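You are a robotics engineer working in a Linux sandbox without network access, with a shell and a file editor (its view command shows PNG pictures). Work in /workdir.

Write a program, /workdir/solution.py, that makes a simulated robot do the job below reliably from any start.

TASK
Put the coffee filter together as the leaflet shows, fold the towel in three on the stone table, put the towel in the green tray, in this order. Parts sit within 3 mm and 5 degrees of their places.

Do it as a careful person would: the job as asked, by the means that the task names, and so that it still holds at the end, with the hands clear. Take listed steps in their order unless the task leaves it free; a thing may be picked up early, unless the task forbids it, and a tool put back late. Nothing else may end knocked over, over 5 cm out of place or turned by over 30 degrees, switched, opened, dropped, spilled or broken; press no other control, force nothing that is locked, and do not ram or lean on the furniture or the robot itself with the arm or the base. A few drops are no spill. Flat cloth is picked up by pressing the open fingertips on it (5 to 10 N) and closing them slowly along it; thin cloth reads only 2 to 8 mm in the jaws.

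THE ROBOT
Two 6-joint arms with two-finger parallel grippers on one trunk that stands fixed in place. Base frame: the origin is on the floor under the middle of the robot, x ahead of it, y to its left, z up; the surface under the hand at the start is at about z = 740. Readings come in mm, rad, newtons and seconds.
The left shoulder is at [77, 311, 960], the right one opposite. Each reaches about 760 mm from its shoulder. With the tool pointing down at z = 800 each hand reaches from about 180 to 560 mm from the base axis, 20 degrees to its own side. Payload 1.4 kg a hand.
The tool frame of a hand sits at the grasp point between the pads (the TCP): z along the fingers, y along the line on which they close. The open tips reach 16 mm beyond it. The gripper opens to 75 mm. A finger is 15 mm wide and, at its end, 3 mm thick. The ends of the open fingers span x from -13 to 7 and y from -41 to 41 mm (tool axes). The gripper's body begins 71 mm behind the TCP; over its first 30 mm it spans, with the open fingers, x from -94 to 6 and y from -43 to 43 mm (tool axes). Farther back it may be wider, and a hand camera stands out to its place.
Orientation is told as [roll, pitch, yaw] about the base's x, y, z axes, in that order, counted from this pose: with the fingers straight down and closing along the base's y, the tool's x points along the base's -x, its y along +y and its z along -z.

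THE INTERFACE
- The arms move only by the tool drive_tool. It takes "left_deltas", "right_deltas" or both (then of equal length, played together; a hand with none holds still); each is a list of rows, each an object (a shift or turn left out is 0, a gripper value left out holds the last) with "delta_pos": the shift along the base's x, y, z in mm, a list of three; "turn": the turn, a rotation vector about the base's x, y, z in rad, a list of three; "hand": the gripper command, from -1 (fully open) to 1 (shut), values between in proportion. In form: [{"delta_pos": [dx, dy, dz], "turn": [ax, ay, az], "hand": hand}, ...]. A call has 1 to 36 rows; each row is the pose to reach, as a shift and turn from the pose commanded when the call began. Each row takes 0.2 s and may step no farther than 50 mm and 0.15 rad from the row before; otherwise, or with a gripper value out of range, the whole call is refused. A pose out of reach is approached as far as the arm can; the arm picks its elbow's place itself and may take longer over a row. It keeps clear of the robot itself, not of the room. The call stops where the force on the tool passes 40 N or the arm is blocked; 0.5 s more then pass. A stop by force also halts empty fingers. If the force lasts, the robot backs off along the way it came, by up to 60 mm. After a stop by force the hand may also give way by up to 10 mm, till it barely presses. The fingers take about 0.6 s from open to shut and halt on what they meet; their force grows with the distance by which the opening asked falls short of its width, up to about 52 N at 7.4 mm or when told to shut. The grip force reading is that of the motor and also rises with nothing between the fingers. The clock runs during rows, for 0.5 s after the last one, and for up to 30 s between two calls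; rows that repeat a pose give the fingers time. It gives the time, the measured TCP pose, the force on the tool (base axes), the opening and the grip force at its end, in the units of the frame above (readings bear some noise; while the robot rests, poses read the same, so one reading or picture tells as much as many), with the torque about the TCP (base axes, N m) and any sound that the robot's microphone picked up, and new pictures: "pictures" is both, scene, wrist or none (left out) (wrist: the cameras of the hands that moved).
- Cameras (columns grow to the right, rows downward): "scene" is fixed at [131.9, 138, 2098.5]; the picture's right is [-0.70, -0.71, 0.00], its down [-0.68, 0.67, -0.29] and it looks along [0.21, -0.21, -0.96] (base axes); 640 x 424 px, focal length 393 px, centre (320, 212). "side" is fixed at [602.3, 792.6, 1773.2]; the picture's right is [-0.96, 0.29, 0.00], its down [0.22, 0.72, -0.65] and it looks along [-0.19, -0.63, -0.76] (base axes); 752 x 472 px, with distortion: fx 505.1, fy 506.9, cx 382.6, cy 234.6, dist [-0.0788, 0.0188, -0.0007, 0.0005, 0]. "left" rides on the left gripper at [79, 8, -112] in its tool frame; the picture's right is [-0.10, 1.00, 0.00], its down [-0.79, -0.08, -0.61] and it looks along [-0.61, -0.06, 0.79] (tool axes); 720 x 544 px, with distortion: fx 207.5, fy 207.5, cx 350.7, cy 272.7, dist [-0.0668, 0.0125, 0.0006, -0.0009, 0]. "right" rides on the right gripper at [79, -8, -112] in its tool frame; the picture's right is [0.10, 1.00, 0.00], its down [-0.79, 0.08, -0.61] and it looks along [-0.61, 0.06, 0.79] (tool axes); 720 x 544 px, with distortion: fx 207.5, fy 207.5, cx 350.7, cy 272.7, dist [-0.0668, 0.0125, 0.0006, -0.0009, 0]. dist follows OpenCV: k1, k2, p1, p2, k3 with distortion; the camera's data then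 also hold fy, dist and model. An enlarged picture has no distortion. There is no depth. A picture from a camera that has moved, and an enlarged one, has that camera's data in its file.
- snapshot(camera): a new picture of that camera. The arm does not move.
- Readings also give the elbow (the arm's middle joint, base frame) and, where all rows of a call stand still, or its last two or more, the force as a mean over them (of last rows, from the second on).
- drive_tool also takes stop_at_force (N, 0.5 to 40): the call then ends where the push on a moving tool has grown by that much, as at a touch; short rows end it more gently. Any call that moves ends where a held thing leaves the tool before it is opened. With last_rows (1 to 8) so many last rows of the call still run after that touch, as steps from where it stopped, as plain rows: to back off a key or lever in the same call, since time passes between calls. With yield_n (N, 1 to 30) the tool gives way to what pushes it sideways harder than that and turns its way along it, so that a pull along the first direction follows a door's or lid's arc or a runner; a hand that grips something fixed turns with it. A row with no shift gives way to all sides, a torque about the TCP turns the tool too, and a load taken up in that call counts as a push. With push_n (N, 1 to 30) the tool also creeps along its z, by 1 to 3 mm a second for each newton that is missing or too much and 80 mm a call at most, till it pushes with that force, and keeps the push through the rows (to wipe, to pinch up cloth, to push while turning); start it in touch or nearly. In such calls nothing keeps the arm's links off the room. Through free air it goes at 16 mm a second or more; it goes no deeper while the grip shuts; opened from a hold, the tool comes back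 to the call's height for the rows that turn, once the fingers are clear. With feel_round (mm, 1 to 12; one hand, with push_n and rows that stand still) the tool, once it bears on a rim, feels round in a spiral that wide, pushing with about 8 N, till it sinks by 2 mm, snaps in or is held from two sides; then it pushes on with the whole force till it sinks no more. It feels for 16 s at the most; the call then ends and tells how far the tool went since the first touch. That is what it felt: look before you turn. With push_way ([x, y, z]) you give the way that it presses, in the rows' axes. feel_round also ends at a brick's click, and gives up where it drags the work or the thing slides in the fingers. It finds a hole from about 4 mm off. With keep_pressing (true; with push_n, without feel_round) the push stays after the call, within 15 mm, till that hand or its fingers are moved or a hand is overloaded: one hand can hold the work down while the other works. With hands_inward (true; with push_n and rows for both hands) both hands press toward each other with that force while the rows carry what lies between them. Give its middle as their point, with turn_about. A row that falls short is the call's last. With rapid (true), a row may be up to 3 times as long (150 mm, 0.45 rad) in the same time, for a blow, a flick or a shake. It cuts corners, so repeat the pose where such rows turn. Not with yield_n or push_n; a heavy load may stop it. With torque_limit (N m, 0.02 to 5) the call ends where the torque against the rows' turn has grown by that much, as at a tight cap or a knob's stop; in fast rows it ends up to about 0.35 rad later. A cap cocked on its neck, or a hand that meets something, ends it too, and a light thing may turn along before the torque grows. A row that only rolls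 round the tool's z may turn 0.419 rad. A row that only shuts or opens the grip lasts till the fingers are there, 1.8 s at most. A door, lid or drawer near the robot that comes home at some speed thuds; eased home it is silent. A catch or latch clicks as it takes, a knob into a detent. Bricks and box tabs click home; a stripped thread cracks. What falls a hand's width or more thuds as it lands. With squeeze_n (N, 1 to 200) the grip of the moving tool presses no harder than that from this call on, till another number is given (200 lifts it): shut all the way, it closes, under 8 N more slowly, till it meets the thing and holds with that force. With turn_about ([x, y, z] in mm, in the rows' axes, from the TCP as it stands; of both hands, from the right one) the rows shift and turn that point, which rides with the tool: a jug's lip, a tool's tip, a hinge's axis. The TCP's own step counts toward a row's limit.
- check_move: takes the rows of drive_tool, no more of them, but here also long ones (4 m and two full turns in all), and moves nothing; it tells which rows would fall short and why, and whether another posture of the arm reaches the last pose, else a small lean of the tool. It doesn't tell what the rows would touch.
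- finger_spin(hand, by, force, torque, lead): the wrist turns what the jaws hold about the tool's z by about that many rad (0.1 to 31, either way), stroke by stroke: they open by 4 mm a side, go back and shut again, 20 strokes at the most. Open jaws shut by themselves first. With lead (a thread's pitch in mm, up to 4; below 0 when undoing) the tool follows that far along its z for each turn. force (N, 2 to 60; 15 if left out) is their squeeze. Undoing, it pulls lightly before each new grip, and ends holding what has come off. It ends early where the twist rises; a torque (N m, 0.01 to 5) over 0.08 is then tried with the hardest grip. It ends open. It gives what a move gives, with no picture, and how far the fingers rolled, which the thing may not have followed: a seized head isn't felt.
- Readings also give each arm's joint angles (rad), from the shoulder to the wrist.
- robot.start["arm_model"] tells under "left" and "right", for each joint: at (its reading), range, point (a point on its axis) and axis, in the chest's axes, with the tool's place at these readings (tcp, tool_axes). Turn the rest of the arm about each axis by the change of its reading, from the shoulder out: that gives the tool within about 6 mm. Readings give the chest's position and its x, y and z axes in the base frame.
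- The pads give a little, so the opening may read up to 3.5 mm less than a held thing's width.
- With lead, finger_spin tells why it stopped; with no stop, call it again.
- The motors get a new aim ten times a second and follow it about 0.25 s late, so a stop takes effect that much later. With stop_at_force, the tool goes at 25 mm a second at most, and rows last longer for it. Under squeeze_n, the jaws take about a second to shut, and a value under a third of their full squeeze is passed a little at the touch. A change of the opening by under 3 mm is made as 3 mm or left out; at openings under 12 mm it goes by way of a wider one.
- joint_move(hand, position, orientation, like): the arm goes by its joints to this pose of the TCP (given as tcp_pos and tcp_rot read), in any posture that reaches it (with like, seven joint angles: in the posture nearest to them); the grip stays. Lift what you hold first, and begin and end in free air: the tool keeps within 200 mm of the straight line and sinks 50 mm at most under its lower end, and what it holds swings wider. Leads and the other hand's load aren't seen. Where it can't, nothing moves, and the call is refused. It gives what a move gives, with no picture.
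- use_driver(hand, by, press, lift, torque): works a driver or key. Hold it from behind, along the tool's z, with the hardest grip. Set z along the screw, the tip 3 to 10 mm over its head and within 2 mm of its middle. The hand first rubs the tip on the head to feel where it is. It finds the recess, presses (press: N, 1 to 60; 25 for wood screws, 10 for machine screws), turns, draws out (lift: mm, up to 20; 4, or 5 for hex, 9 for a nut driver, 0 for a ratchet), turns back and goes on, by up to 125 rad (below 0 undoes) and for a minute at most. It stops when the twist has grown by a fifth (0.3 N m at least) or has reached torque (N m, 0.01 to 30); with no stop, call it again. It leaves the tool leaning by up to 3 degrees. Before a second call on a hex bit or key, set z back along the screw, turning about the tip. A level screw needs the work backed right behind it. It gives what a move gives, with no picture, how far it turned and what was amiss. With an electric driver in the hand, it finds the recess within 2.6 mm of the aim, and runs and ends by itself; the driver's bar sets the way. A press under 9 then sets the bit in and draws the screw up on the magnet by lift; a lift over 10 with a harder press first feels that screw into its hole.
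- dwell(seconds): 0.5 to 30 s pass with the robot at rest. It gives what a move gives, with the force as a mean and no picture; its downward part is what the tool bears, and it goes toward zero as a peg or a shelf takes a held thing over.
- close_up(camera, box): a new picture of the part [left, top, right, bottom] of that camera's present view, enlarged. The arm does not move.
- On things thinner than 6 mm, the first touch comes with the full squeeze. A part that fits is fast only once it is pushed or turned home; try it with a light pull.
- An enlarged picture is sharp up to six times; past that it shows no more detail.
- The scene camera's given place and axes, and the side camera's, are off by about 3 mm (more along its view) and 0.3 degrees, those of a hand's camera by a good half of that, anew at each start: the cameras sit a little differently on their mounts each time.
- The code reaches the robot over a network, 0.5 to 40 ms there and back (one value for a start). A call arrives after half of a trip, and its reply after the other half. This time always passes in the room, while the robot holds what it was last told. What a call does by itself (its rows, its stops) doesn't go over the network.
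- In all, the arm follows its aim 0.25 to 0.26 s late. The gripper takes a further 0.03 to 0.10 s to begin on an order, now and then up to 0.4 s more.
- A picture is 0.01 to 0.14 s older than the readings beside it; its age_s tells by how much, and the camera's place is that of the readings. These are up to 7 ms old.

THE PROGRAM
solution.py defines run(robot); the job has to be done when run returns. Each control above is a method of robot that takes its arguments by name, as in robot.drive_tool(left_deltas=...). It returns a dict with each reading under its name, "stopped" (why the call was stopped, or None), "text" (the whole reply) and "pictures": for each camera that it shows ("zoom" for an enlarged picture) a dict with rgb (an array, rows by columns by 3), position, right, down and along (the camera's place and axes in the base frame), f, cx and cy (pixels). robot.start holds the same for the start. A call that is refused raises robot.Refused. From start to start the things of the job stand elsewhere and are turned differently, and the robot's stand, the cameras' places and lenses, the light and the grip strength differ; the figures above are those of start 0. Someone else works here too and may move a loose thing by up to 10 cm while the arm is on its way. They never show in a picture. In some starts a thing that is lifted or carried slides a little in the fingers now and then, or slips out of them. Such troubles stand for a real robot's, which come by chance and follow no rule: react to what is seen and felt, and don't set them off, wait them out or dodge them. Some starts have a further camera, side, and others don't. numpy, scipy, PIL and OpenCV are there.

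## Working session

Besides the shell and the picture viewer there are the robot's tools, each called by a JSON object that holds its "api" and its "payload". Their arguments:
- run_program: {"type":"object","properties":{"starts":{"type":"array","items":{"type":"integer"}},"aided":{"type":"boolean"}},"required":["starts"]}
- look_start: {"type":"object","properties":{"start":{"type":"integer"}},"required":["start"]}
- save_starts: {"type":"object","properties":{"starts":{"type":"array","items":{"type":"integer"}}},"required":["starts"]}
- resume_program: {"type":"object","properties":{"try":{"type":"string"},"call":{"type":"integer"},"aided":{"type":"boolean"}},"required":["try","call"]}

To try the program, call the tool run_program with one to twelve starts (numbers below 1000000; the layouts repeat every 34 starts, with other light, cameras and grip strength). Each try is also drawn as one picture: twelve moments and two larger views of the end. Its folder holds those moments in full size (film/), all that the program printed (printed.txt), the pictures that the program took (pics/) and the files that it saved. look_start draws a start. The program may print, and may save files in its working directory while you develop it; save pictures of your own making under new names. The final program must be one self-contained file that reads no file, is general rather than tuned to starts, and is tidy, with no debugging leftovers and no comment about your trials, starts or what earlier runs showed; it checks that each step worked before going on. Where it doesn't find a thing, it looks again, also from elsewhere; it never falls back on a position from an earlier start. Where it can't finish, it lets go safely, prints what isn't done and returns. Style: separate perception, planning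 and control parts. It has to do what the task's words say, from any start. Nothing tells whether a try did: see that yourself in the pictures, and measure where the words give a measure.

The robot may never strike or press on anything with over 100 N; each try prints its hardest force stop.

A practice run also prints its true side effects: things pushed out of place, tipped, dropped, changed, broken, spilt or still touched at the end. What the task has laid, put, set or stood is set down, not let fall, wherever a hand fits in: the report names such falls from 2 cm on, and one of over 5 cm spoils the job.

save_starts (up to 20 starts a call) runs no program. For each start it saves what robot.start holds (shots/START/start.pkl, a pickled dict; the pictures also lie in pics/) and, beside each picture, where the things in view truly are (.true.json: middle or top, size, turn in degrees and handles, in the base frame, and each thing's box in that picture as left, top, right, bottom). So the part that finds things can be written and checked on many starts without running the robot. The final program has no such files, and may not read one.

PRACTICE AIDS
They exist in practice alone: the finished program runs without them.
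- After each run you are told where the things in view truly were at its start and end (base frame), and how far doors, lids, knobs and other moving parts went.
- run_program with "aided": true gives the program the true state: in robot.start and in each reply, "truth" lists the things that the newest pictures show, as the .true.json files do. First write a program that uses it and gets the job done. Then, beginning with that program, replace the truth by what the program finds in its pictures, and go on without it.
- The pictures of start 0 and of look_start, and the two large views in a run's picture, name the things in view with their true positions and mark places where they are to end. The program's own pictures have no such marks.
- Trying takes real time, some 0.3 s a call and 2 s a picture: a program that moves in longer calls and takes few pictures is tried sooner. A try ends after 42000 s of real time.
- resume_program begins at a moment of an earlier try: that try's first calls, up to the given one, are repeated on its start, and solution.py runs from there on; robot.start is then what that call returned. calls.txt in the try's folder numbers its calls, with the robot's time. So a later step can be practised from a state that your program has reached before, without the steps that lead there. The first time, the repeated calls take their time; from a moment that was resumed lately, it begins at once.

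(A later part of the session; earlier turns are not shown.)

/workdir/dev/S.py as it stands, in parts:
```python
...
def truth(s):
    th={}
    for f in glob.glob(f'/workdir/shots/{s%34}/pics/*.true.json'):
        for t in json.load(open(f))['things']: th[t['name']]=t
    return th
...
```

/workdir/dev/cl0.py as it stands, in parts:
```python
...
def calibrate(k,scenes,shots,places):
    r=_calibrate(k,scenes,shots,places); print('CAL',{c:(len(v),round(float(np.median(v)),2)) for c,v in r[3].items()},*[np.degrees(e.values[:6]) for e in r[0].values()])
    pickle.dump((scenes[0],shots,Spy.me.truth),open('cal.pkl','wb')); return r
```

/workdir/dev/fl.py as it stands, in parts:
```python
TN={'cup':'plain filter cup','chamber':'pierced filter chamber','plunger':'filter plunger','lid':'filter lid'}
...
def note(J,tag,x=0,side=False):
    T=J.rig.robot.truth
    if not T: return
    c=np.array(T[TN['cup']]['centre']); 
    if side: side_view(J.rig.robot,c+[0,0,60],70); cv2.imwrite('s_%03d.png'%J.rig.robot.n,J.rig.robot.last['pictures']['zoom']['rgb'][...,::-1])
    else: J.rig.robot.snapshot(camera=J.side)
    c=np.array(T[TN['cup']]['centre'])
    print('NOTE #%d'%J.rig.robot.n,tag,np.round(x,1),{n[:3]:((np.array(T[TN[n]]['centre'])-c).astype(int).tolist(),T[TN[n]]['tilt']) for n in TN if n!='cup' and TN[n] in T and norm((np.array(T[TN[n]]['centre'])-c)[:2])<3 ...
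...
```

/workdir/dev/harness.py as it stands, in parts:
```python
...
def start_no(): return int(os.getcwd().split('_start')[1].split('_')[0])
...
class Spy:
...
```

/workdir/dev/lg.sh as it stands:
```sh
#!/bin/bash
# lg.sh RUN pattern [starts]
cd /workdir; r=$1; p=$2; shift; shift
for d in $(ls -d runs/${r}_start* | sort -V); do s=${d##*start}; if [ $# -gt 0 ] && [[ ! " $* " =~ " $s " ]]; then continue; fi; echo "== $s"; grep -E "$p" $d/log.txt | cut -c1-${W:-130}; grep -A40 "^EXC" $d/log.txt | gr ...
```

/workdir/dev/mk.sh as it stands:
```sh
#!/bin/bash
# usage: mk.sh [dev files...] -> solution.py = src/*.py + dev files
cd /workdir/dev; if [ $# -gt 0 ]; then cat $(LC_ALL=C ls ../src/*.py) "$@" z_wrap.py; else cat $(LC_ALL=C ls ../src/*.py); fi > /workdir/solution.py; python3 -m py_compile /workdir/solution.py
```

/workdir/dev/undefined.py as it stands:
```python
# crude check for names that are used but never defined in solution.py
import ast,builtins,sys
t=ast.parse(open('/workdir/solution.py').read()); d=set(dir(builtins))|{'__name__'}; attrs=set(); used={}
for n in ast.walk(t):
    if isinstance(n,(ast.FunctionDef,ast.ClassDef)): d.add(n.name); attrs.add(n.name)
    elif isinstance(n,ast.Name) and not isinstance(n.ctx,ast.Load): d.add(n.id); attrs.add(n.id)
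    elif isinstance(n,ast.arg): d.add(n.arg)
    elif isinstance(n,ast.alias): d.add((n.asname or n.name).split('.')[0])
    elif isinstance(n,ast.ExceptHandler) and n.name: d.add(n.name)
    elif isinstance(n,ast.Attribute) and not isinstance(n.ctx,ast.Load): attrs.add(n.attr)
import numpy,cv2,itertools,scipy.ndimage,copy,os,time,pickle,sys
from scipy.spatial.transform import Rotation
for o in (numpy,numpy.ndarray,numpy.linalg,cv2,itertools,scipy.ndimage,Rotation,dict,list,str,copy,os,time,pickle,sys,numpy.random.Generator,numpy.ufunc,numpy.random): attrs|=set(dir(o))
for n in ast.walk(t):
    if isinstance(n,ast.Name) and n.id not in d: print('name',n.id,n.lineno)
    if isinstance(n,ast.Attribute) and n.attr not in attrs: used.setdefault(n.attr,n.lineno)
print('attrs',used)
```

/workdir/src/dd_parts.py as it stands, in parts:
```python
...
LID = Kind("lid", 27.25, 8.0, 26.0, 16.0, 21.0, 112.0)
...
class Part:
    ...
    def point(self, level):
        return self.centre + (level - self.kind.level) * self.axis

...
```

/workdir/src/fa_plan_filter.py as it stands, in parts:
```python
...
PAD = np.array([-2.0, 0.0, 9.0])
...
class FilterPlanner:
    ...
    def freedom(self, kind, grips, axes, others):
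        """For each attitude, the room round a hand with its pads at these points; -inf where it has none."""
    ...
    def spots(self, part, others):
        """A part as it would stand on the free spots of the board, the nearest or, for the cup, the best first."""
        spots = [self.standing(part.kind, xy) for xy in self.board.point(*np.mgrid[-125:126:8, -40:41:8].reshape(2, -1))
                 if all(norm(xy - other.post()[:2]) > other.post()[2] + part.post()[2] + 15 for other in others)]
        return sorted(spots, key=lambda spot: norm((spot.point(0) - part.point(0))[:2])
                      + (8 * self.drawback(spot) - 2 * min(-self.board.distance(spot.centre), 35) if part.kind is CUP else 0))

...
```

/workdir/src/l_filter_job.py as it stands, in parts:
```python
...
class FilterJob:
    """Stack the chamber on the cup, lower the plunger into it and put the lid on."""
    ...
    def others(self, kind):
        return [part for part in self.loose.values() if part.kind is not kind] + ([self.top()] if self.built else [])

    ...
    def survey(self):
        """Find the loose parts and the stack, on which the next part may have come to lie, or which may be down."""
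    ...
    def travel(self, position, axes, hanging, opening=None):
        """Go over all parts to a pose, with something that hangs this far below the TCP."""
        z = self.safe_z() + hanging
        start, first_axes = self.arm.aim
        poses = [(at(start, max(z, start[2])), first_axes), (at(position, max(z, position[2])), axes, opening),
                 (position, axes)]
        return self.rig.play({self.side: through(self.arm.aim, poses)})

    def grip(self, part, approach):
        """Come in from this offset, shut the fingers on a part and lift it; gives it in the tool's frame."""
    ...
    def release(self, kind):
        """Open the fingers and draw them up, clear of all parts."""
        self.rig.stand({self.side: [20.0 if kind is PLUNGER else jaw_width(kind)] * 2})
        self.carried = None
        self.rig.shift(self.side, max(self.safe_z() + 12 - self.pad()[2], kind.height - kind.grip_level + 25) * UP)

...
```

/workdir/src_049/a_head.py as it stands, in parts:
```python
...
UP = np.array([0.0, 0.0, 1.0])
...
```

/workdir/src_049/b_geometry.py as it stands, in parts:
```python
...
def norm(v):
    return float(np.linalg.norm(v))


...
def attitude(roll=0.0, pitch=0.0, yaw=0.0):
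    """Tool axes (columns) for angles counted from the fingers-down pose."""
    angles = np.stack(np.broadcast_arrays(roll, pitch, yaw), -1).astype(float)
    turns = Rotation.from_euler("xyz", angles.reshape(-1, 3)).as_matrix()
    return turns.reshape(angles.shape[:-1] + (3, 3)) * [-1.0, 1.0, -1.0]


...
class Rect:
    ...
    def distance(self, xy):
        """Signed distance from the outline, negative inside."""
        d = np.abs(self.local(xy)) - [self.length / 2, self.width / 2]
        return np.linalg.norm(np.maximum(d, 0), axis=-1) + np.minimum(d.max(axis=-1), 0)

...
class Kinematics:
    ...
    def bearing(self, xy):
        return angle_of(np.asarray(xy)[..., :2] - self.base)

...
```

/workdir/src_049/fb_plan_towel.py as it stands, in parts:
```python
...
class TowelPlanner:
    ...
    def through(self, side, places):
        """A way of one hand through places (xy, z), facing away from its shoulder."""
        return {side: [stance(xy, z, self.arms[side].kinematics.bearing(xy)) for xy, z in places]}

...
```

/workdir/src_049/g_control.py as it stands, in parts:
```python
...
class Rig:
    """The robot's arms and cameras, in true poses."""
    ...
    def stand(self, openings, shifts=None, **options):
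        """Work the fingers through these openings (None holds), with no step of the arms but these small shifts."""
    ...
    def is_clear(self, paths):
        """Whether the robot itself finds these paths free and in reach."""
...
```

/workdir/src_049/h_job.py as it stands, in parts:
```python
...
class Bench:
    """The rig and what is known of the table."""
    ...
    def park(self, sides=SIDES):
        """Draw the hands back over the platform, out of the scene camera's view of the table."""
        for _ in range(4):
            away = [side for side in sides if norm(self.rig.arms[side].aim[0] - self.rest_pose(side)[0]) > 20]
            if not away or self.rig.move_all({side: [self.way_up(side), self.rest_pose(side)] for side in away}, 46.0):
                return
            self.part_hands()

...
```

```bash
cd /workdir/dev; cat > e33.py <<'EOF'
def flip(J,rng):
    P=J.planner; part=J.loose[LID]; others=J.others(LID); kin=J.arm.kinematics; cands=[]
    turns=np.linspace(-1.7,1.7,18); spots=[s for s in P.spots(part,others) if P.board.distance(s.centre)<-30 and all(norm((s.centre-o.centre)[:2])>80 for o in others)]
    for sp in spots[::5]:
      for t0 in (1.1,1.0,.9,-.9,-1.0,-1.1):
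        takes=attitude(0.0,-t0,kin.bearing(part.centre)+turns); tw=P.freedom(LID,[part.point(21),part.point(70)],takes,others)
        for t1 in (1.0,1.1,1.2,1.3):
            t1=-np.sign(t0)*t1; gives=attitude(0.0,-t1,kin.bearing(sp.centre)+turns); gw=P.freedom(LID,[sp.point(45),sp.point(90)],gives,others)
            if np.isfinite(tw).any() and np.isfinite(gw).any(): cands.append((abs(t0-t1)+.15*rng.random(),takes[tw.argmax()],gives[rng.choice(np.flatnonzero(np.isfinite(gw)))],sp))
    for w,take,give,sp in sorted(cands,key=by_worth,reverse=True)[:60]:
        poses=[(part.point(l)-take@PAD,take) for l in (120,21,120)]+[(sp.point(l)-give@PAD,give) for l in (120,45)]
        if J.rig.is_clear({J.side:through(J.arm.aim,poses,80.0)}): break
    else: print('NOTE no flip'); return
    J.travel(part.point(60)-take@PAD,take,50,38); J.grip(part,39*UP); J.travel(sp.point(45)-give@PAD,give,60)
    J.rig.stand({J.side:[75.0]*2}); J.release(LID); J.rig.robot.dwell(seconds=2.0); J.rig.robot.snapshot(camera=J.side); print('NOTE toppled %.1f'%w,J.rig.robot.truth[TN['lid']]['tilt'])
def run(robot):
    spy=Spy(robot); B=Bench(Rig(spy)); B.calibrate(); J=FilterJob(B); FD['J']=J; s=start_no(); rng=np.random.default_rng(s)
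    J.survey(); flip(J,rng)
    print('NOTE start t%d'%spy.t); J=FilterJob(B); FD['J']=J
    try: J.run()
    except Failure as e: print('FILTERFAIL',e)
    note(J,'END'); B.park(); print('DONE t%d'%spy.t)
EOF
./mk.sh harness.py cl0.py cl1.py fl.py e33.py; python3 undefined.py; W=260 ./lg.sh 049 'TROUBLE|LOOK|PACKET|TRAY|SLIDE|LIFTED|DRAWN|DONE|EXC' 143 | cut -c1-220 | head -90
```

```text
attrs {'ModuleType': 2851, 'co_name': 2968, 'dwell': 2991, 'snapshot': 2991, 'mid': 2886, 'f_code': 2968, 'drive_tool': 1749, 'format_exc': 3004, 'check_move': 1819}
== 143
LOOK #243 surv [[-106, 10, 1], [-132, -90, 1], [-120, -92, 20], [-222, 56, 9]] [124, 104, 22, 180] 0.16 820.0 hems [] 
LOOK #254 one_ [[-188, 49, 1], [-200, -69, 1], [-287, 60, 1], [-207, 162, 118]] [164, 119, 156, 175] 0.24 907.0 hems [] 
LOOK #267 both [[-209, -32, 1], [-281, -158, 56], [-293, 149, 3], [-291, 196, 97]] [261, 155, 312, 105] 0.28 898.0 hems [(280, 1, 56, 0)] 
LOOK #272 chan [[-228, -10, 1], [-336, -113, 1], [-279, 141, 3], [-306, 166, 79]] [208, 149, 261, 84] 0.28 892.0 hems [] 
LOOK #288 both [[-265, -99, 19], [-333, -100, 5], [-292, 167, 3], [-287, 151, 87]] [260, 69, 271, 85] 0.17 896.0 hems [] 
LOOK #297 fold [[88, -115, 32], [18, -111, 1], [-66, 146, 1], [55, 137, 95]] [261, 76, 272, 154] 0.28 893.0 hems [] 
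LOOK #303 both [[-273, -113, 20], [-339, -87, 7], [-290, 165, 1], [-291, 144, 89]] [267, 72, 257, 90] 0.16 894.0 hems [] 
LOOK #318 one_ [[-219, -217, 23], [-217, -205, 1], [-175, 27, 1], [-184, 49, 3]] [269, 25, 236, 23] 0.27 796.0 hems [] 
LOOK #330 one_ [[-131, -7, 1], [-141, -87, 1], [-291, 82, 1], [-217, 125, 206]] [258, 80, 226, 222] 0.26 948.0 hems [] 
LOOK #342 both [[-164, -149, 4], [-219, -198, 1], [-90, 141, 6], [-256, 180, 53]] [346, 72, 363, 177] 0.47 798.0 hems [(280, 1, 0, 1)] 
LOOK #347 chan [[-160, -153, 1], [-221, -196, 1], [-94, 139, 5], [-230, 185, 4]] [346, 74, 359, 144] 0.49 800.0 hems [] 
LOOK #366 both [[-200, -97, 1], [-215, -159, 1], [-251, 192, 42], [-79, 44, 11]] [186, 63, 355, 228] 0.37 797.0 hems [(280, 1, 0, 2)] 
LOOK #371 chan [[-181, -74, 1], [-230, -129, 1], [-248, 195, 45], [-91, 38, 11]] [144, 73, 329, 225] 0.38 788.0 hems [(280, 1, 0, 33)] 
LOOK #386 both [[-44, -187, 1], [-10, 93, 1], [-275, 129, 108], [-271, -130, 108]] [256, 283, 288, 260] 0.69 855.0 hems [(278, 2, 0, 0)] 
LOOK #398 surv [[-43, -194, 1], [-10, 87, 1], [-124, 107, 5], [-151, -160, 2]] [113, 284, 115, 268] 0.62 757.0 hems [(281, 2, 0, 0), (283, 2, 9, 100)] 
LOOK #408 surv [[11, -138, 1], [-18, 140, 10], [-130, 136, 5], [-103, -130, 2]] [115, 280, 112, 268] 0.63 757.0 hems [(284, 2, 2, 102)] 
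LOOK #419 one_ [[-148, 97, 1], [-207, 121, 214], [-250, 47, 1], [-216, -134, 1]] [241, 222, 229, 185] 0.29 954.0 hems [] 
LOOK #430 both [[-169, -14, 2], [-246, 182, 59], [-76, -44, 1], [-235, -212, 9]] [208, 219, 289, 231] 0.47 799.0 hems [] 
LOOK #435 chan [[-165, -38, 2], [-273, -6, 2], [-75, -56, 1], [-243, -213, 7]] [191, 112, 203, 229] 0.38 799.0 hems [] 
LOOK #452 both [[-280, 16, 1], [-141, -60, 1], [-254, 147, 122], [-279, -90, 17]] [108, 158, 265, 260] 0.26 863.0 hems [] 
LOOK #458 chan [[-294, -10, 1], [-144, -66, 1], [-241, 80, 2], [-267, -125, 24]] [120, 160, 176, 209] 0.29 867.0 hems [] 
LOOK #478 both [[-237, 36, 1], [-246, 178, 43], [-293, -24, 54], [-205, -131, 8]] [171, 148, 209, 146] 0.22 797.0 hems [] 
LOOK #484 chan [[-211, 48, 1], [-247, 184, 44], [-183, 62, 48], [-213, -129, 9]] [178, 147, 138, 197] 0.34 800.0 hems [] 
LOOK #494 one_ [[-142, 33, 3], [-206, 122, 182], [-179, -74, 1], [-121, -57, 1]] [93, 209, 268, 59] 0.25 937.0 hems [] 
LOOK #509 both [[-100, -9, 3], [-243, 183, 40], [-159, -53, 1], [-244, -200, 5]] [238, 243, 255, 169] 0.43 809.0 hems [(280, 1, 0, 3)] 
LOOK #514 chan [[-82, 7, 3], [-244, 193, 43], [-159, -41, 1], [-324, -210, 1]] [325, 250, 254, 236] 0.56 797.0 hems [] 
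LOOK #529 both [[-267, -132, 72], [-271, 137, 111], [-61, 110, 4], [-90, -167, 8]] [191, 273, 236, 279] 0.61 865.0 hems [(281, 2, 0, 1)] 
LOOK #541 surv [[-176, -130, 3], [-136, 131, 1], [-61, 111, 5], [-89, -165, 7]] [94, 264, 77, 278] 0.56 760.0 hems [(300, 2, 19, 2), (295, 2, 13, 66)] 
LOOK #555 both [[-75, -160, 1], [-61, 115, 1], [-266, 132, 123], [-269, -121, 120]] [230, 276, 238, 254] 0.65 867.0 hems [(280, 2, 0, 1)] 
LOOK #567 surv [[-75, -160, 1], [-61, 115, 1], [-132, 136, 11], [-138, -139, 9]] [66, 276, 74, 276] 0.58 761.0 hems [(286, 2, 2, 1), (292, 2, 5, 75)] 
LOOK #582 fold [[54, -126, 119], [59, 115, 114], [-274, 127, 7], [-255, -149, 10]] [329, 242, 350, 278] 0.84 866.0 hems [(280, 1, 17, -1)] 
LOOK #595 survF [[-143, -164, 8], [-149, 109, 6], [-262, 122, 3], [-262, -153, 12]] [120, 273, 114, 276] 0.35 769.0 hems [(291, 2, 6, 1)] 
PACKET #595 t826 flaw 8 true [ 2 12  5  9] hems 273 276 293 x 134 out 337 at [-42 279] z 12
SLIDE True 20.6 [0.1 0.5 1.3]
SLIDE True 20.6 [-0.3  0.1  2. ]
SLIDE True 2.7 [-5.8 -5.1  1.4]
TRAY #595-607 off [-5  5] turn -1 z 751.0 True
LOOK #611 survF [[-144, -163, 8], [-150, 110, 6], [-264, 123, 3], [-264, -152, 12]] [120, 273, 114, 276] 0.35 769.0 hems [(290, 2, 6, 1)] 
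PACKET #611 t851 flaw 8 true [ 2 12  5  9] hems 273 276 293 x 135 out 158 at [  -6 -181] z 12
LIFTED [3.1, 3.4]
DRAWN inset 23 [3.1, 3.4] True
LOOK #631 survF [[39, -189, 17], [52, 81, 7], [-72, 97, 11], [-82, -177, 16]] [122, 271, 125, 275] 0.35 774.0 hems [] 
PACKET #631 t883 flaw inf true [0 8 1 7] hems 271 275 287 x 66 out -10 at [ 15 -34] z 17
SLIDE True 20.4 [-0.1 -0.8  0.8]
SLIDE True 20.4 [-0.9 -0.3  0.6]
SLIDE True 2.7 [ 3.5  1.8 -4. ]
TRAY #631-643 off [-3  2] turn -1 z 751.0 True
LOOK #645 surv [[-303, -376, 10], [-34, -373, 6], [-24, -247, 11], [-298, -254, 16]] [122, 269, 126, 274] 0.35 774.0 hems [(283, 2, 15, 1)] 
LOOK #658 one_ [[-188, -95, 1], [-150, -191, 23], [-148, -43, 33], [-126, -55, 1]] [73, 104, 148, 40] 0.33 792.0 hems [] 
LOOK #672 one_ [[-194, 96, 1], [-157, -72, 11], [-197, 184, 30], [-189, 178, 1]] [82, 173, 261, 30] 0.34 781.0 hems [] 
LOOK #684 one_ [[-210, -86, 14], [-182, -223, 177], [-193, -34, 14], [-111, -9, 1]] [126, 214, 249, 86] 0.36 922.0 hems [] 
LOOK #701 both [[-241, -41, 1], [-253, -215, 50], [-130, 56, 1], [-280, 226, 45]] [274, 180, 302, 231] 0.37 810.0 hems [] 
LOOK #706 chan [[-261, -15, 1], [-223, -158, 9], [-138, 65, 1], [-271, 225, 49]] [246, 148, 240, 213] 0.37 798.0 hems [] 
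LOOK #720 both [[-137, 90, 4], [-101, -76, 12], [-278, -118, 77], [-299, 140, 119]] [204, 171, 193, 262] 0.45 868.0 hems [(231, 2, 47, 2)] 
LOOK #732 surv [[-135, 93, 4], [-100, -75, 12], [-196, -125, 1], [-181, 148, 13]] [72, 172, 109, 274] 0.41 772.0 hems [] 
LOOK #742 one_ [[-214, 81, 1], [-208, 117, 162], [-223, -35, 1], [-80, -151, 1]] [268, 165, 223, 183] 0.37 902.0 hems [] 
LOOK #757 both [[-139, 53, 10], [-245, 206, 49], [-67, -66, 1], [-257, -205, 39]] [286, 190, 329, 238] 0.48 804.0 hems [] 
LOOK #762 chan [[-149, 33, 9], [-210, 126, 10], [-70, -93, 1], [-257, -208, 43]] [268, 111, 260, 223] 0.44 806.0 hems [] 
LOOK #777 both [[-52, -137, 5], [-63, 142, 11], [-256, 92, 111], [-280, -96, 113]] [255, 280, 222, 189] 0.61 877.0 hems [(281, 2, 21, 1)] 
LOOK #789 surv [[-41, -168, 5], [-62, 111, 11], [-118, 84, 11], [-142, -166, 3]] [101, 280, 62, 251] 0.55 778.0 hems [(288, 2, 21, 1)] 
LOOK #812 one_ [[-185, -221, 211], [-172, -107, 42], [-185, 7, 4], [-128, -55, 3]] [271, 204, 121, 84] 0.23 951.0 hems [] 
LOOK #828 both [[-252, -207, 49], [-175, -58, 1], [-237, 210, 48], [-124, 50, 11]] [289, 174, 279, 199] 0.37 792.0 hems [(280, 1, 29, 2)] 
LOOK #833 chan [[-237, -169, 1], [-175, -58, 1], [-238, 219, 47], [-122, 48, 10]] [246, 127, 288, 210] 0.42 792.0 hems [(280, 1, 40, 18)] 
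LOOK #848 both [[-117, -152, 1], [9, 78, 12], [-253, 117, 117], [-269, -120, 105]] [186, 263, 285, 238] 0.67 862.0 hems [] 
LOOK #857 fold [[-253, -173, 1], [-246, 111, 8], [72, 103, 129], [62, -133, 113]] [337, 285, 342, 237] 0.77 869.0 hems [(280, 1, 0, -1)] 
LOOK #870 survF [[-270, -202, 1], [-230, 80, 9], [-113, 69, 10], [-140, -199, 11]] [130, 285, 118, 270] 0.36 772.0 hems [(282, 2, 20, -4), (283, 2, 37, 4)] 
PACKET #870 t1299 flaw 13 true [8 6 2 9] hems 285 270 284 x 141 out 293 at [-21 236] z 11
SLIDE True 20.4 [ 0.2 -0.5  0.9]
SLIDE True 20.4 [0.1 0.2 1.6]
SLIDE True 2.7 [-5.5 -4.5 -0.9]
TRAY #870-882 off [0 6] turn -1 z 751.0 True
LOOK #886 survF [[-270, -199, 1], [-231, 83, 9], [-113, 72, 10], [-140, -197, 13]] [130, 285, 118, 271] 0.36 772.0 hems [(283, 2, 22, 4)] 
PACKET #886 t1324 flaw 13 true [7 6 2 8] hems 285 271 284 x 142 out 164 at [ -2 181] z 13
LIFTED [4.0, 6.3]
DRAWN inset 31 [3.8, 6.1] True
LOOK #906 survF [[-82, -242, 5], [-51, 26, 15], [71, 16, 5], [40, -246, 32]] [125, 270, 123, 266] 0.36 782.0 hems [(148, 2, 149, -1)] 
PACKET #906 t1355 flaw 71 true [ 2  8  4 10] hems 270 266 270 x 53 out -2 at [-33  45] z 32
SLIDE True 21.0 [ 0.5 -1.2  1.2]
SLIDE True 21.0 [ 0.5 -0.6  1.4]
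SLIDE True 2.7 [-2.3 -2.4 -1.3]
TRAY #906-918 off [-7  0] turn -1 z 751.0 True
LOOK #920 surv [[-325, -245, 5], [-53, -240, 16], [-45, -363, 5], [-311, -367, 32]] [126, 272, 123, 266] 0.36 781.0 hems [(277, 2, 12, 3), (276, 2, 26, 2)] 
LOOK #933 one_ [[-199, -115, 1], [-203, -203, 46], [-100, -148, 3], [-189, 18, 7]] [134, 98, 124, 189] 0.27 789.0 hems [] 
LOOK #944 one_ [[-156, -122, 1], [-74, -117, 1], [-191, 81, 9], [-190, 118, 145]] [282, 82, 231, 140] 0.34 885.0 hems [] 
LOOK #957 both [[-331, -141, 24], [-254, -182, 16], [-93, 84, 7], [-232, 184, 50]] [340, 87, 312, 176] 0.41 805.0 hems [(280, 1, 0, 1)] 
LOOK #962 chan [[-336, -97, 1], [-257, -152, 1], [-95, 92, 10], [-234, 199, 52]] [317, 95, 294, 179] 0.42 793.0 hems [] 
LOOK #976 both [[-90, 158, 3], [-133, -80, 1], [-262, -87, 120], [-257, 112, 124]] [211, 242, 175, 200] 0.55 876.0 hems [(278, 2, 23, 2)] 
LOOK #988 surv [[-89, 158, 4], [-132, -80, 1], [-129, -118, 18], [-147, 123, 3]] [67, 242, 41, 242] 0.5 776.0 hems [(283, 2, 39, 2)] 
LOOK #1007 both [[-266, 104, 110], [-297, -108, 81], [-47, -127, 6], [-52, 106, 11]] [235, 217, 261, 234] 0.61 856.0 hems [(267, 2, 37, 13)] 
```

{"api": "run_program", "payload": {"starts": [152,153,154,155,157], "aided": true}}

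```text
start 152: the program ran to its end; ended at 323 s after 309 calls; force stops 0; side effects: none; picture: runs/051_start152/film.png
truly, at the start (base frame, mm): plain filter cup middle [589.0, 187.0, 776.0], turned 110.0 degrees; pierced filter chamber middle [587.0, 276.0, 780.0], turned -50.0 degrees; filter plunger middle [294.0, 280.0, 770.0], turned -36.0 degrees; filter lid middle [326.0, 133.0, 760.0], turned 92.0 degrees; towel middle [423.0, -103.0, 759.0], its own corners [[476.0, -99.0, 741.0], [448.0, -193.0, 741.0], [430.0, -208.0, 749.0], [319.0, -25.0, 741.0]], 24% lying open; stone table top [595.0, -100.0, 740.0], turned -90.0 degrees; towel tray top [406.0, -390.0, 744.0], turned -98.0 degrees; green tray middle [406.0, -390.0, 751.0], turned -98.0 degrees; coffee filter board middle [428.0, 210.0, 744.0], turned -87.0 degrees
truly, at the end (base frame, mm): plain filter cup middle [417.0, 206.0, 777.0], turned 80.0 degrees; pierced filter chamber middle [418.0, 206.0, 833.0], turned -61.0 degrees; filter plunger middle [417.0, 207.0, 831.0], turned -89.0 degrees; filter lid middle [418.0, 206.0, 873.0], turned 164.0 degrees; towel middle [423.0, -103.0, 759.0], its own corners [[476.0, -99.0, 741.0], [448.0, -193.0, 741.0], [430.0, -208.0, 749.0], [319.0, -25.0, 741.0]], 24% lying open; stone table top [595.0, -100.0, 740.0], turned -90.0 degrees; towel tray top [406.0, -390.0, 744.0], turned -98.0 degrees; green tray middle [406.0, -390.0, 751.0], turned -98.0 degrees; coffee filter board middle [428.0, 210.0, 744.0], turned -87.0 degrees

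start 153: the program ran to its end; ended at 318 s after 305 calls; force stops 0; side effects: none; picture: runs/051_start153/film.png
truly, at the start (base frame, mm): plain filter cup middle [533.0, 164.0, 776.0], turned -52.0 degrees; pierced filter chamber middle [339.0, 163.0, 782.0], turned 92.0 degrees; filter plunger middle [216.0, 98.0, 771.0], turned 155.0 degrees; filter lid middle [409.0, 165.0, 761.0], turned 92.0 degrees; towel middle [385.0, -124.0, 770.0], its own corners [[435.0, -132.0, 741.0], [400.0, -218.0, 741.0], [434.0, -193.0, 776.0], [354.0, -11.0, 741.0]], 16% lying open; stone table top [545.0, -150.0, 740.0], turned -90.0 degrees; towel tray top [376.0, -465.0, 744.0], turned -90.0 degrees; coffee filter board middle [374.0, 164.0, 744.0], turned -88.0 degrees; green tray middle [376.0, -465.0, 751.0], turned -90.0 degrees
truly, at the end (base frame, mm): plain filter cup middle [481.0, 199.0, 777.0], turned -49.0 degrees; pierced filter chamber middle [481.0, 199.0, 833.0], turned 116.0 degrees; filter lid middle [480.0, 199.0, 873.0], turned 54.0 degrees; towel middle [385.0, -124.0, 770.0], its own corners [[435.0, -132.0, 741.0], [400.0, -218.0, 741.0], [434.0, -193.0, 776.0], [354.0, -11.0, 741.0]], 16% lying open; stone table top [545.0, -150.0, 740.0], turned -90.0 degrees; towel tray top [376.0, -465.0, 744.0], turned -90.0 degrees; green tray middle [376.0, -465.0, 751.0], turned -90.0 degrees; coffee filter board middle [374.0, 164.0, 744.0], turned -88.0 degrees

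start 154: the program ran to its end; ended at 432 s after 397 calls; force stops 0; side effects: none; picture: runs/051_start154/film.png
truly, at the start (base frame, mm): plain filter cup middle [522.0, 301.0, 777.0], turned 0.0 degrees; pierced filter chamber middle [450.0, 219.0, 778.0], turned 78.0 degrees; filter plunger middle [273.0, 354.0, 773.0], turned -101.0 degrees; filter lid middle [354.0, 268.0, 761.0], turned 75.0 degrees; towel middle [335.0, 17.0, 764.0], its own corners [[394.0, 20.0, 741.0], [385.0, -72.0, 741.0], [361.0, -94.0, 742.0], [269.0, 21.0, 757.0]], 18% lying open; stone table top [545.0, 0.0, 740.0], turned -90.0 degrees; towel tray top [370.0, -239.0, 744.0], turned -105.0 degrees; coffee filter board middle [385.0, 307.0, 744.0], turned -94.0 degrees; green tray middle [370.0, -239.0, 751.0], turned -105.0 degrees
truly, at the end (base frame, mm): plain filter cup middle [500.0, 332.0, 777.0], turned 5.0 degrees; pierced filter chamber middle [501.0, 332.0, 833.0], turned 95.0 degrees; filter plunger middle [499.0, 331.0, 831.0], turned -158.0 degrees; filter lid middle [501.0, 332.0, 873.0], turned -21.0 degrees; towel middle [335.0, 17.0, 764.0], its own corners [[394.0, 20.0, 741.0], [385.0, -72.0, 741.0], [361.0, -94.0, 742.0], [269.0, 21.0, 757.0]], 18% lying open; stone table top [545.0, 0.0, 740.0], turned -90.0 degrees; towel tray top [370.0, -239.0, 744.0], turned -105.0 degrees; coffee filter board middle [385.0, 307.0, 744.0], turned -94.0 degrees; green tray middle [370.0, -239.0, 751.0], turned -105.0 degrees

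start 155: the program ran to its end; ended at 291 s after 284 calls; force stops 1, the hardest at 56 N; side effects: none; picture: runs/051_start155/film.png
truly, at the start (base frame, mm): plain filter cup middle [247.0, 187.0, 774.0], turned -2.0 degrees; pierced filter chamber middle [344.0, 296.0, 782.0], turned 2.0 degrees; filter plunger middle [257.0, 329.0, 773.0], turned 26.0 degrees; filter lid middle [422.0, 345.0, 758.0], turned 4.0 degrees; towel middle [381.0, -62.0, 764.0], its own corners [[422.0, -57.0, 741.0], [394.0, -155.0, 741.0], [406.0, -154.0, 761.0], [314.0, -8.0, 773.0]], 18% lying open; stone table top [545.0, -50.0, 740.0], turned -90.0 degrees; towel tray top [380.0, -394.0, 744.0], turned -85.0 degrees; coffee filter board middle [349.0, 266.0, 744.0], turned -90.0 degrees; green tray middle [380.0, -394.0, 751.0], turned -85.0 degrees
truly, at the end (base frame, mm): plain filter cup middle [407.0, 269.0, 777.0], turned 59.0 degrees; pierced filter chamber middle [407.0, 269.0, 833.0], turned -4.0 degrees; filter plunger middle [408.0, 268.0, 831.0], turned -52.0 degrees; filter lid middle [408.0, 268.0, 873.0], turned -9.0 degrees; towel middle [381.0, -62.0, 764.0], its own corners [[422.0, -57.0, 741.0], [394.0, -155.0, 741.0], [406.0, -154.0, 761.0], [314.0, -8.0, 773.0]], 18% lying open; stone table top [545.0, -50.0, 740.0], turned -90.0 degrees; towel tray top [380.0, -394.0, 744.0], turned -85.0 degrees; coffee filter board middle [349.0, 267.0, 744.0], turned -90.0 degrees; green tray middle [380.0, -394.0, 751.0], turned -85.0 degrees

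start 157: the program ran to its end; ended at 300 s after 308 calls; force stops 0; side effects: none; picture: runs/051_start157/film.png
truly, at the start (base frame, mm): plain filter cup middle [505.0, 349.0, 777.0], turned 122.0 degrees; pierced filter chamber middle [379.0, 295.0, 782.0], turned -157.0 degrees; filter plunger middle [305.0, 430.0, 771.0], turned 129.0 degrees; filter lid middle [268.0, 295.0, 758.0], turned -113.0 degrees; towel middle [484.0, 71.0, 764.0], its own corners [[532.0, 61.0, 741.0], [515.0, -48.0, 741.0], [507.0, -15.0, 758.0], [495.0, 210.0, 741.0]], 21% lying open; stone table top [595.0, 50.0, 740.0], turned -90.0 degrees; towel tray top [421.0, -183.0, 744.0], turned -88.0 degrees; coffee filter board middle [432.0, 350.0, 744.0], turned -93.0 degrees; green tray middle [421.0, -183.0, 751.0], turned -88.0 degrees
truly, at the end (base frame, mm): plain filter cup middle [470.0, 348.0, 777.0], turned 122.0 degrees; pierced filter chamber middle [470.0, 348.0, 833.0], turned -152.0 degrees; filter plunger middle [470.0, 348.0, 831.0], turned 107.0 degrees; filter lid middle [470.0, 348.0, 873.0], turned -25.0 degrees; towel middle [484.0, 71.0, 764.0], its own corners [[532.0, 61.0, 741.0], [515.0, -48.0, 741.0], [507.0, -15.0, 758.0], [495.0, 210.0, 741.0]], 21% lying open; stone table top [595.0, 50.0, 740.0], turned -90.0 degrees; towel tray top [421.0, -183.0, 744.0], turned -88.0 degrees; coffee filter board middle [432.0, 350.0, 744.0], turned -93.0 degrees; green tray middle [421.0, -183.0, 751.0], turned -88.0 degrees
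```

```bash
cd /workdir/dev; ./lg.sh 051 'LYING.*lid|RIGHT|NOTE (top|no|start|fail)|FILTERFAIL|EXC|DONE'; grep -n -i "force\|stopped" ../runs/051_start155/calls.txt | grep -iv "stop_at_force" | head
```

```text
== 152
NOTE toppled 2.1 0
NOTE start t104
DONE t322
== 153
NOTE toppled 2.1 0
NOTE start t104
DONE t317
== 154
NOTE toppled 2.1 142
NOTE start t98
LYING #116 lid 5 seen 0.84 at [367.7 312.3 760.8] axis [ 0.6  0.2 -0.8] err [-8.9  1.9 -1.2] 142
RIGHT take [ 0.  -0.3  0.3] op 54.3
RIGHT give [ 0.  -0.3  1.4] op 54.3 stopped in row 3 (left hand): the force on the tool changed by as much as was asked; the comma
RIGHT then 142
LYING #182 lid 5 seen 0.62 at [373.3 314.6 760.8] axis [ 0.   0.6 -0.8] err [-7.4  1.1 -1.2] 142
RIGHT take [0.  0.8 1.6] op 54.3
RIGHT give [ 0.  -0.8  1.5] op 0.0 None
RIGHT then 0
DONE t431
== 155
NOTE toppled 2.1 14
NOTE start t102
DONE t290
== 157
NOTE toppled 2.1 14
NOTE start t106
DONE t300
```

```bash
cd /workdir/dev; cat harness.py; grep -n "STOP\|passed\|40 N" ../runs/051_start155/log.txt | head -5; head -3 ../runs/051_start155/calls.txt
```

```text
# ---- development harness
import os, sys, time, pickle
np.set_printoptions(precision=1,suppress=True,linewidth=170)
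def start_no(): return int(os.getcwd().split('_start')[1].split('_')[0])
def _register():
    import types
    m=types.ModuleType(__name__); m.__dict__.update(globals()); sys.modules[__name__]=m
class Spy:
    def __init__(s,robot):
        _register(); Spy.me=s
        s.r=robot; s.start=robot.start; s.Refused=robot.Refused; s.n=0; s.t0=time.time(); s.t=0
        s.truth={t['name']:t for t in robot.start.get('truth',[])}
        sys.stdout=open('log.txt','w',buffering=1)
    def __getattr__(s,name):
        if name.startswith('__'): raise AttributeError(name)
        def call(**kw):
            r=getattr(s.r,name)(**kw); s.n+=1; s.last=r; s.t=r.get('time_s',s.t)
            for t in r.get('truth',[]): s.truth[t['name']]=t
            notes=[l for l in r.get('text','').split('\n') if not l.startswith(('time_s','left_','right_','chest','left joints allow','right joints allow','taken','every row')) and 'of its own' not in l and l.strip()]
            if name=='drive_tool':
                print('#%d t=%.0f/%.0f'%(s.n,s.t,time.time()-s.t0),*['%s[%d] %s F%s op %s'%(h[0],len(kw[h+'_deltas']),r[h+'_tcp_pos'],r[h+'_contact_force'],r[h+'_opening']) for h in SIDES if h+'_deltas' in kw],{k:v for k,v in kw.items() if 'deltas' not in k} or '',*[n[:220] for n in notes])
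            elif notes and name!='dwell': print('#%d'%s.n,name,*[n[:220] for n in notes])
            return r
        return call
def checkpoint(obj,rig,name):
    spy=rig.robot; rig.stand({'left':[None]}); rig.robot=None
    pickle.dump((obj,spy.n,spy.truth),open('ck_%s.pkl'%name,'wb')); rig.robot=spy; print('CHECKPOINT',name,spy.n)
def restore(robot,run,name):
    _register()
    obj,n,truth=pickle.load(open('/workdir/runs/%s_start%d/ck_%s.pkl'%(run,start_no(),name),'rb'))
    spy=Spy(robot); spy.n=n; spy.truth=truth; obj.rig.robot=spy; return obj
def side_view(spy,P,rad):
    if not hasattr(Spy,'sv'): Spy.sv=View(spy.start['pictures']['side'] if 'side' in spy.start.get('pictures',{}) else spy.snapshot(camera='side')['pictures']['side'])
    v=Spy.sv; u=v.project(np.array(P,float)); h=v.size*np.clip(2*rad*v.focal[0]/norm(v.position-P)/v.size[1],1/6,.95)/2; u=np.clip(u,h,v.size-h)
    spy.close_up(camera='side',box=[int(a) for a in np.r_[u-h,u+h]])
37:#73 t=84/95 l[1] [430.5, 330.2, 807.1] F[2.1, -8.2, 12.5] op 38.0  stops so far: 1, the hardest at 56 N stopped in row 1 (left hand): the force on the tool passed its limit at 56 N (the readings are from after the stop); the commanded pose is now the measured one
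1 2.2 s drive_tool
2 3.2 s dwell
3 3.3 s snapshot
```

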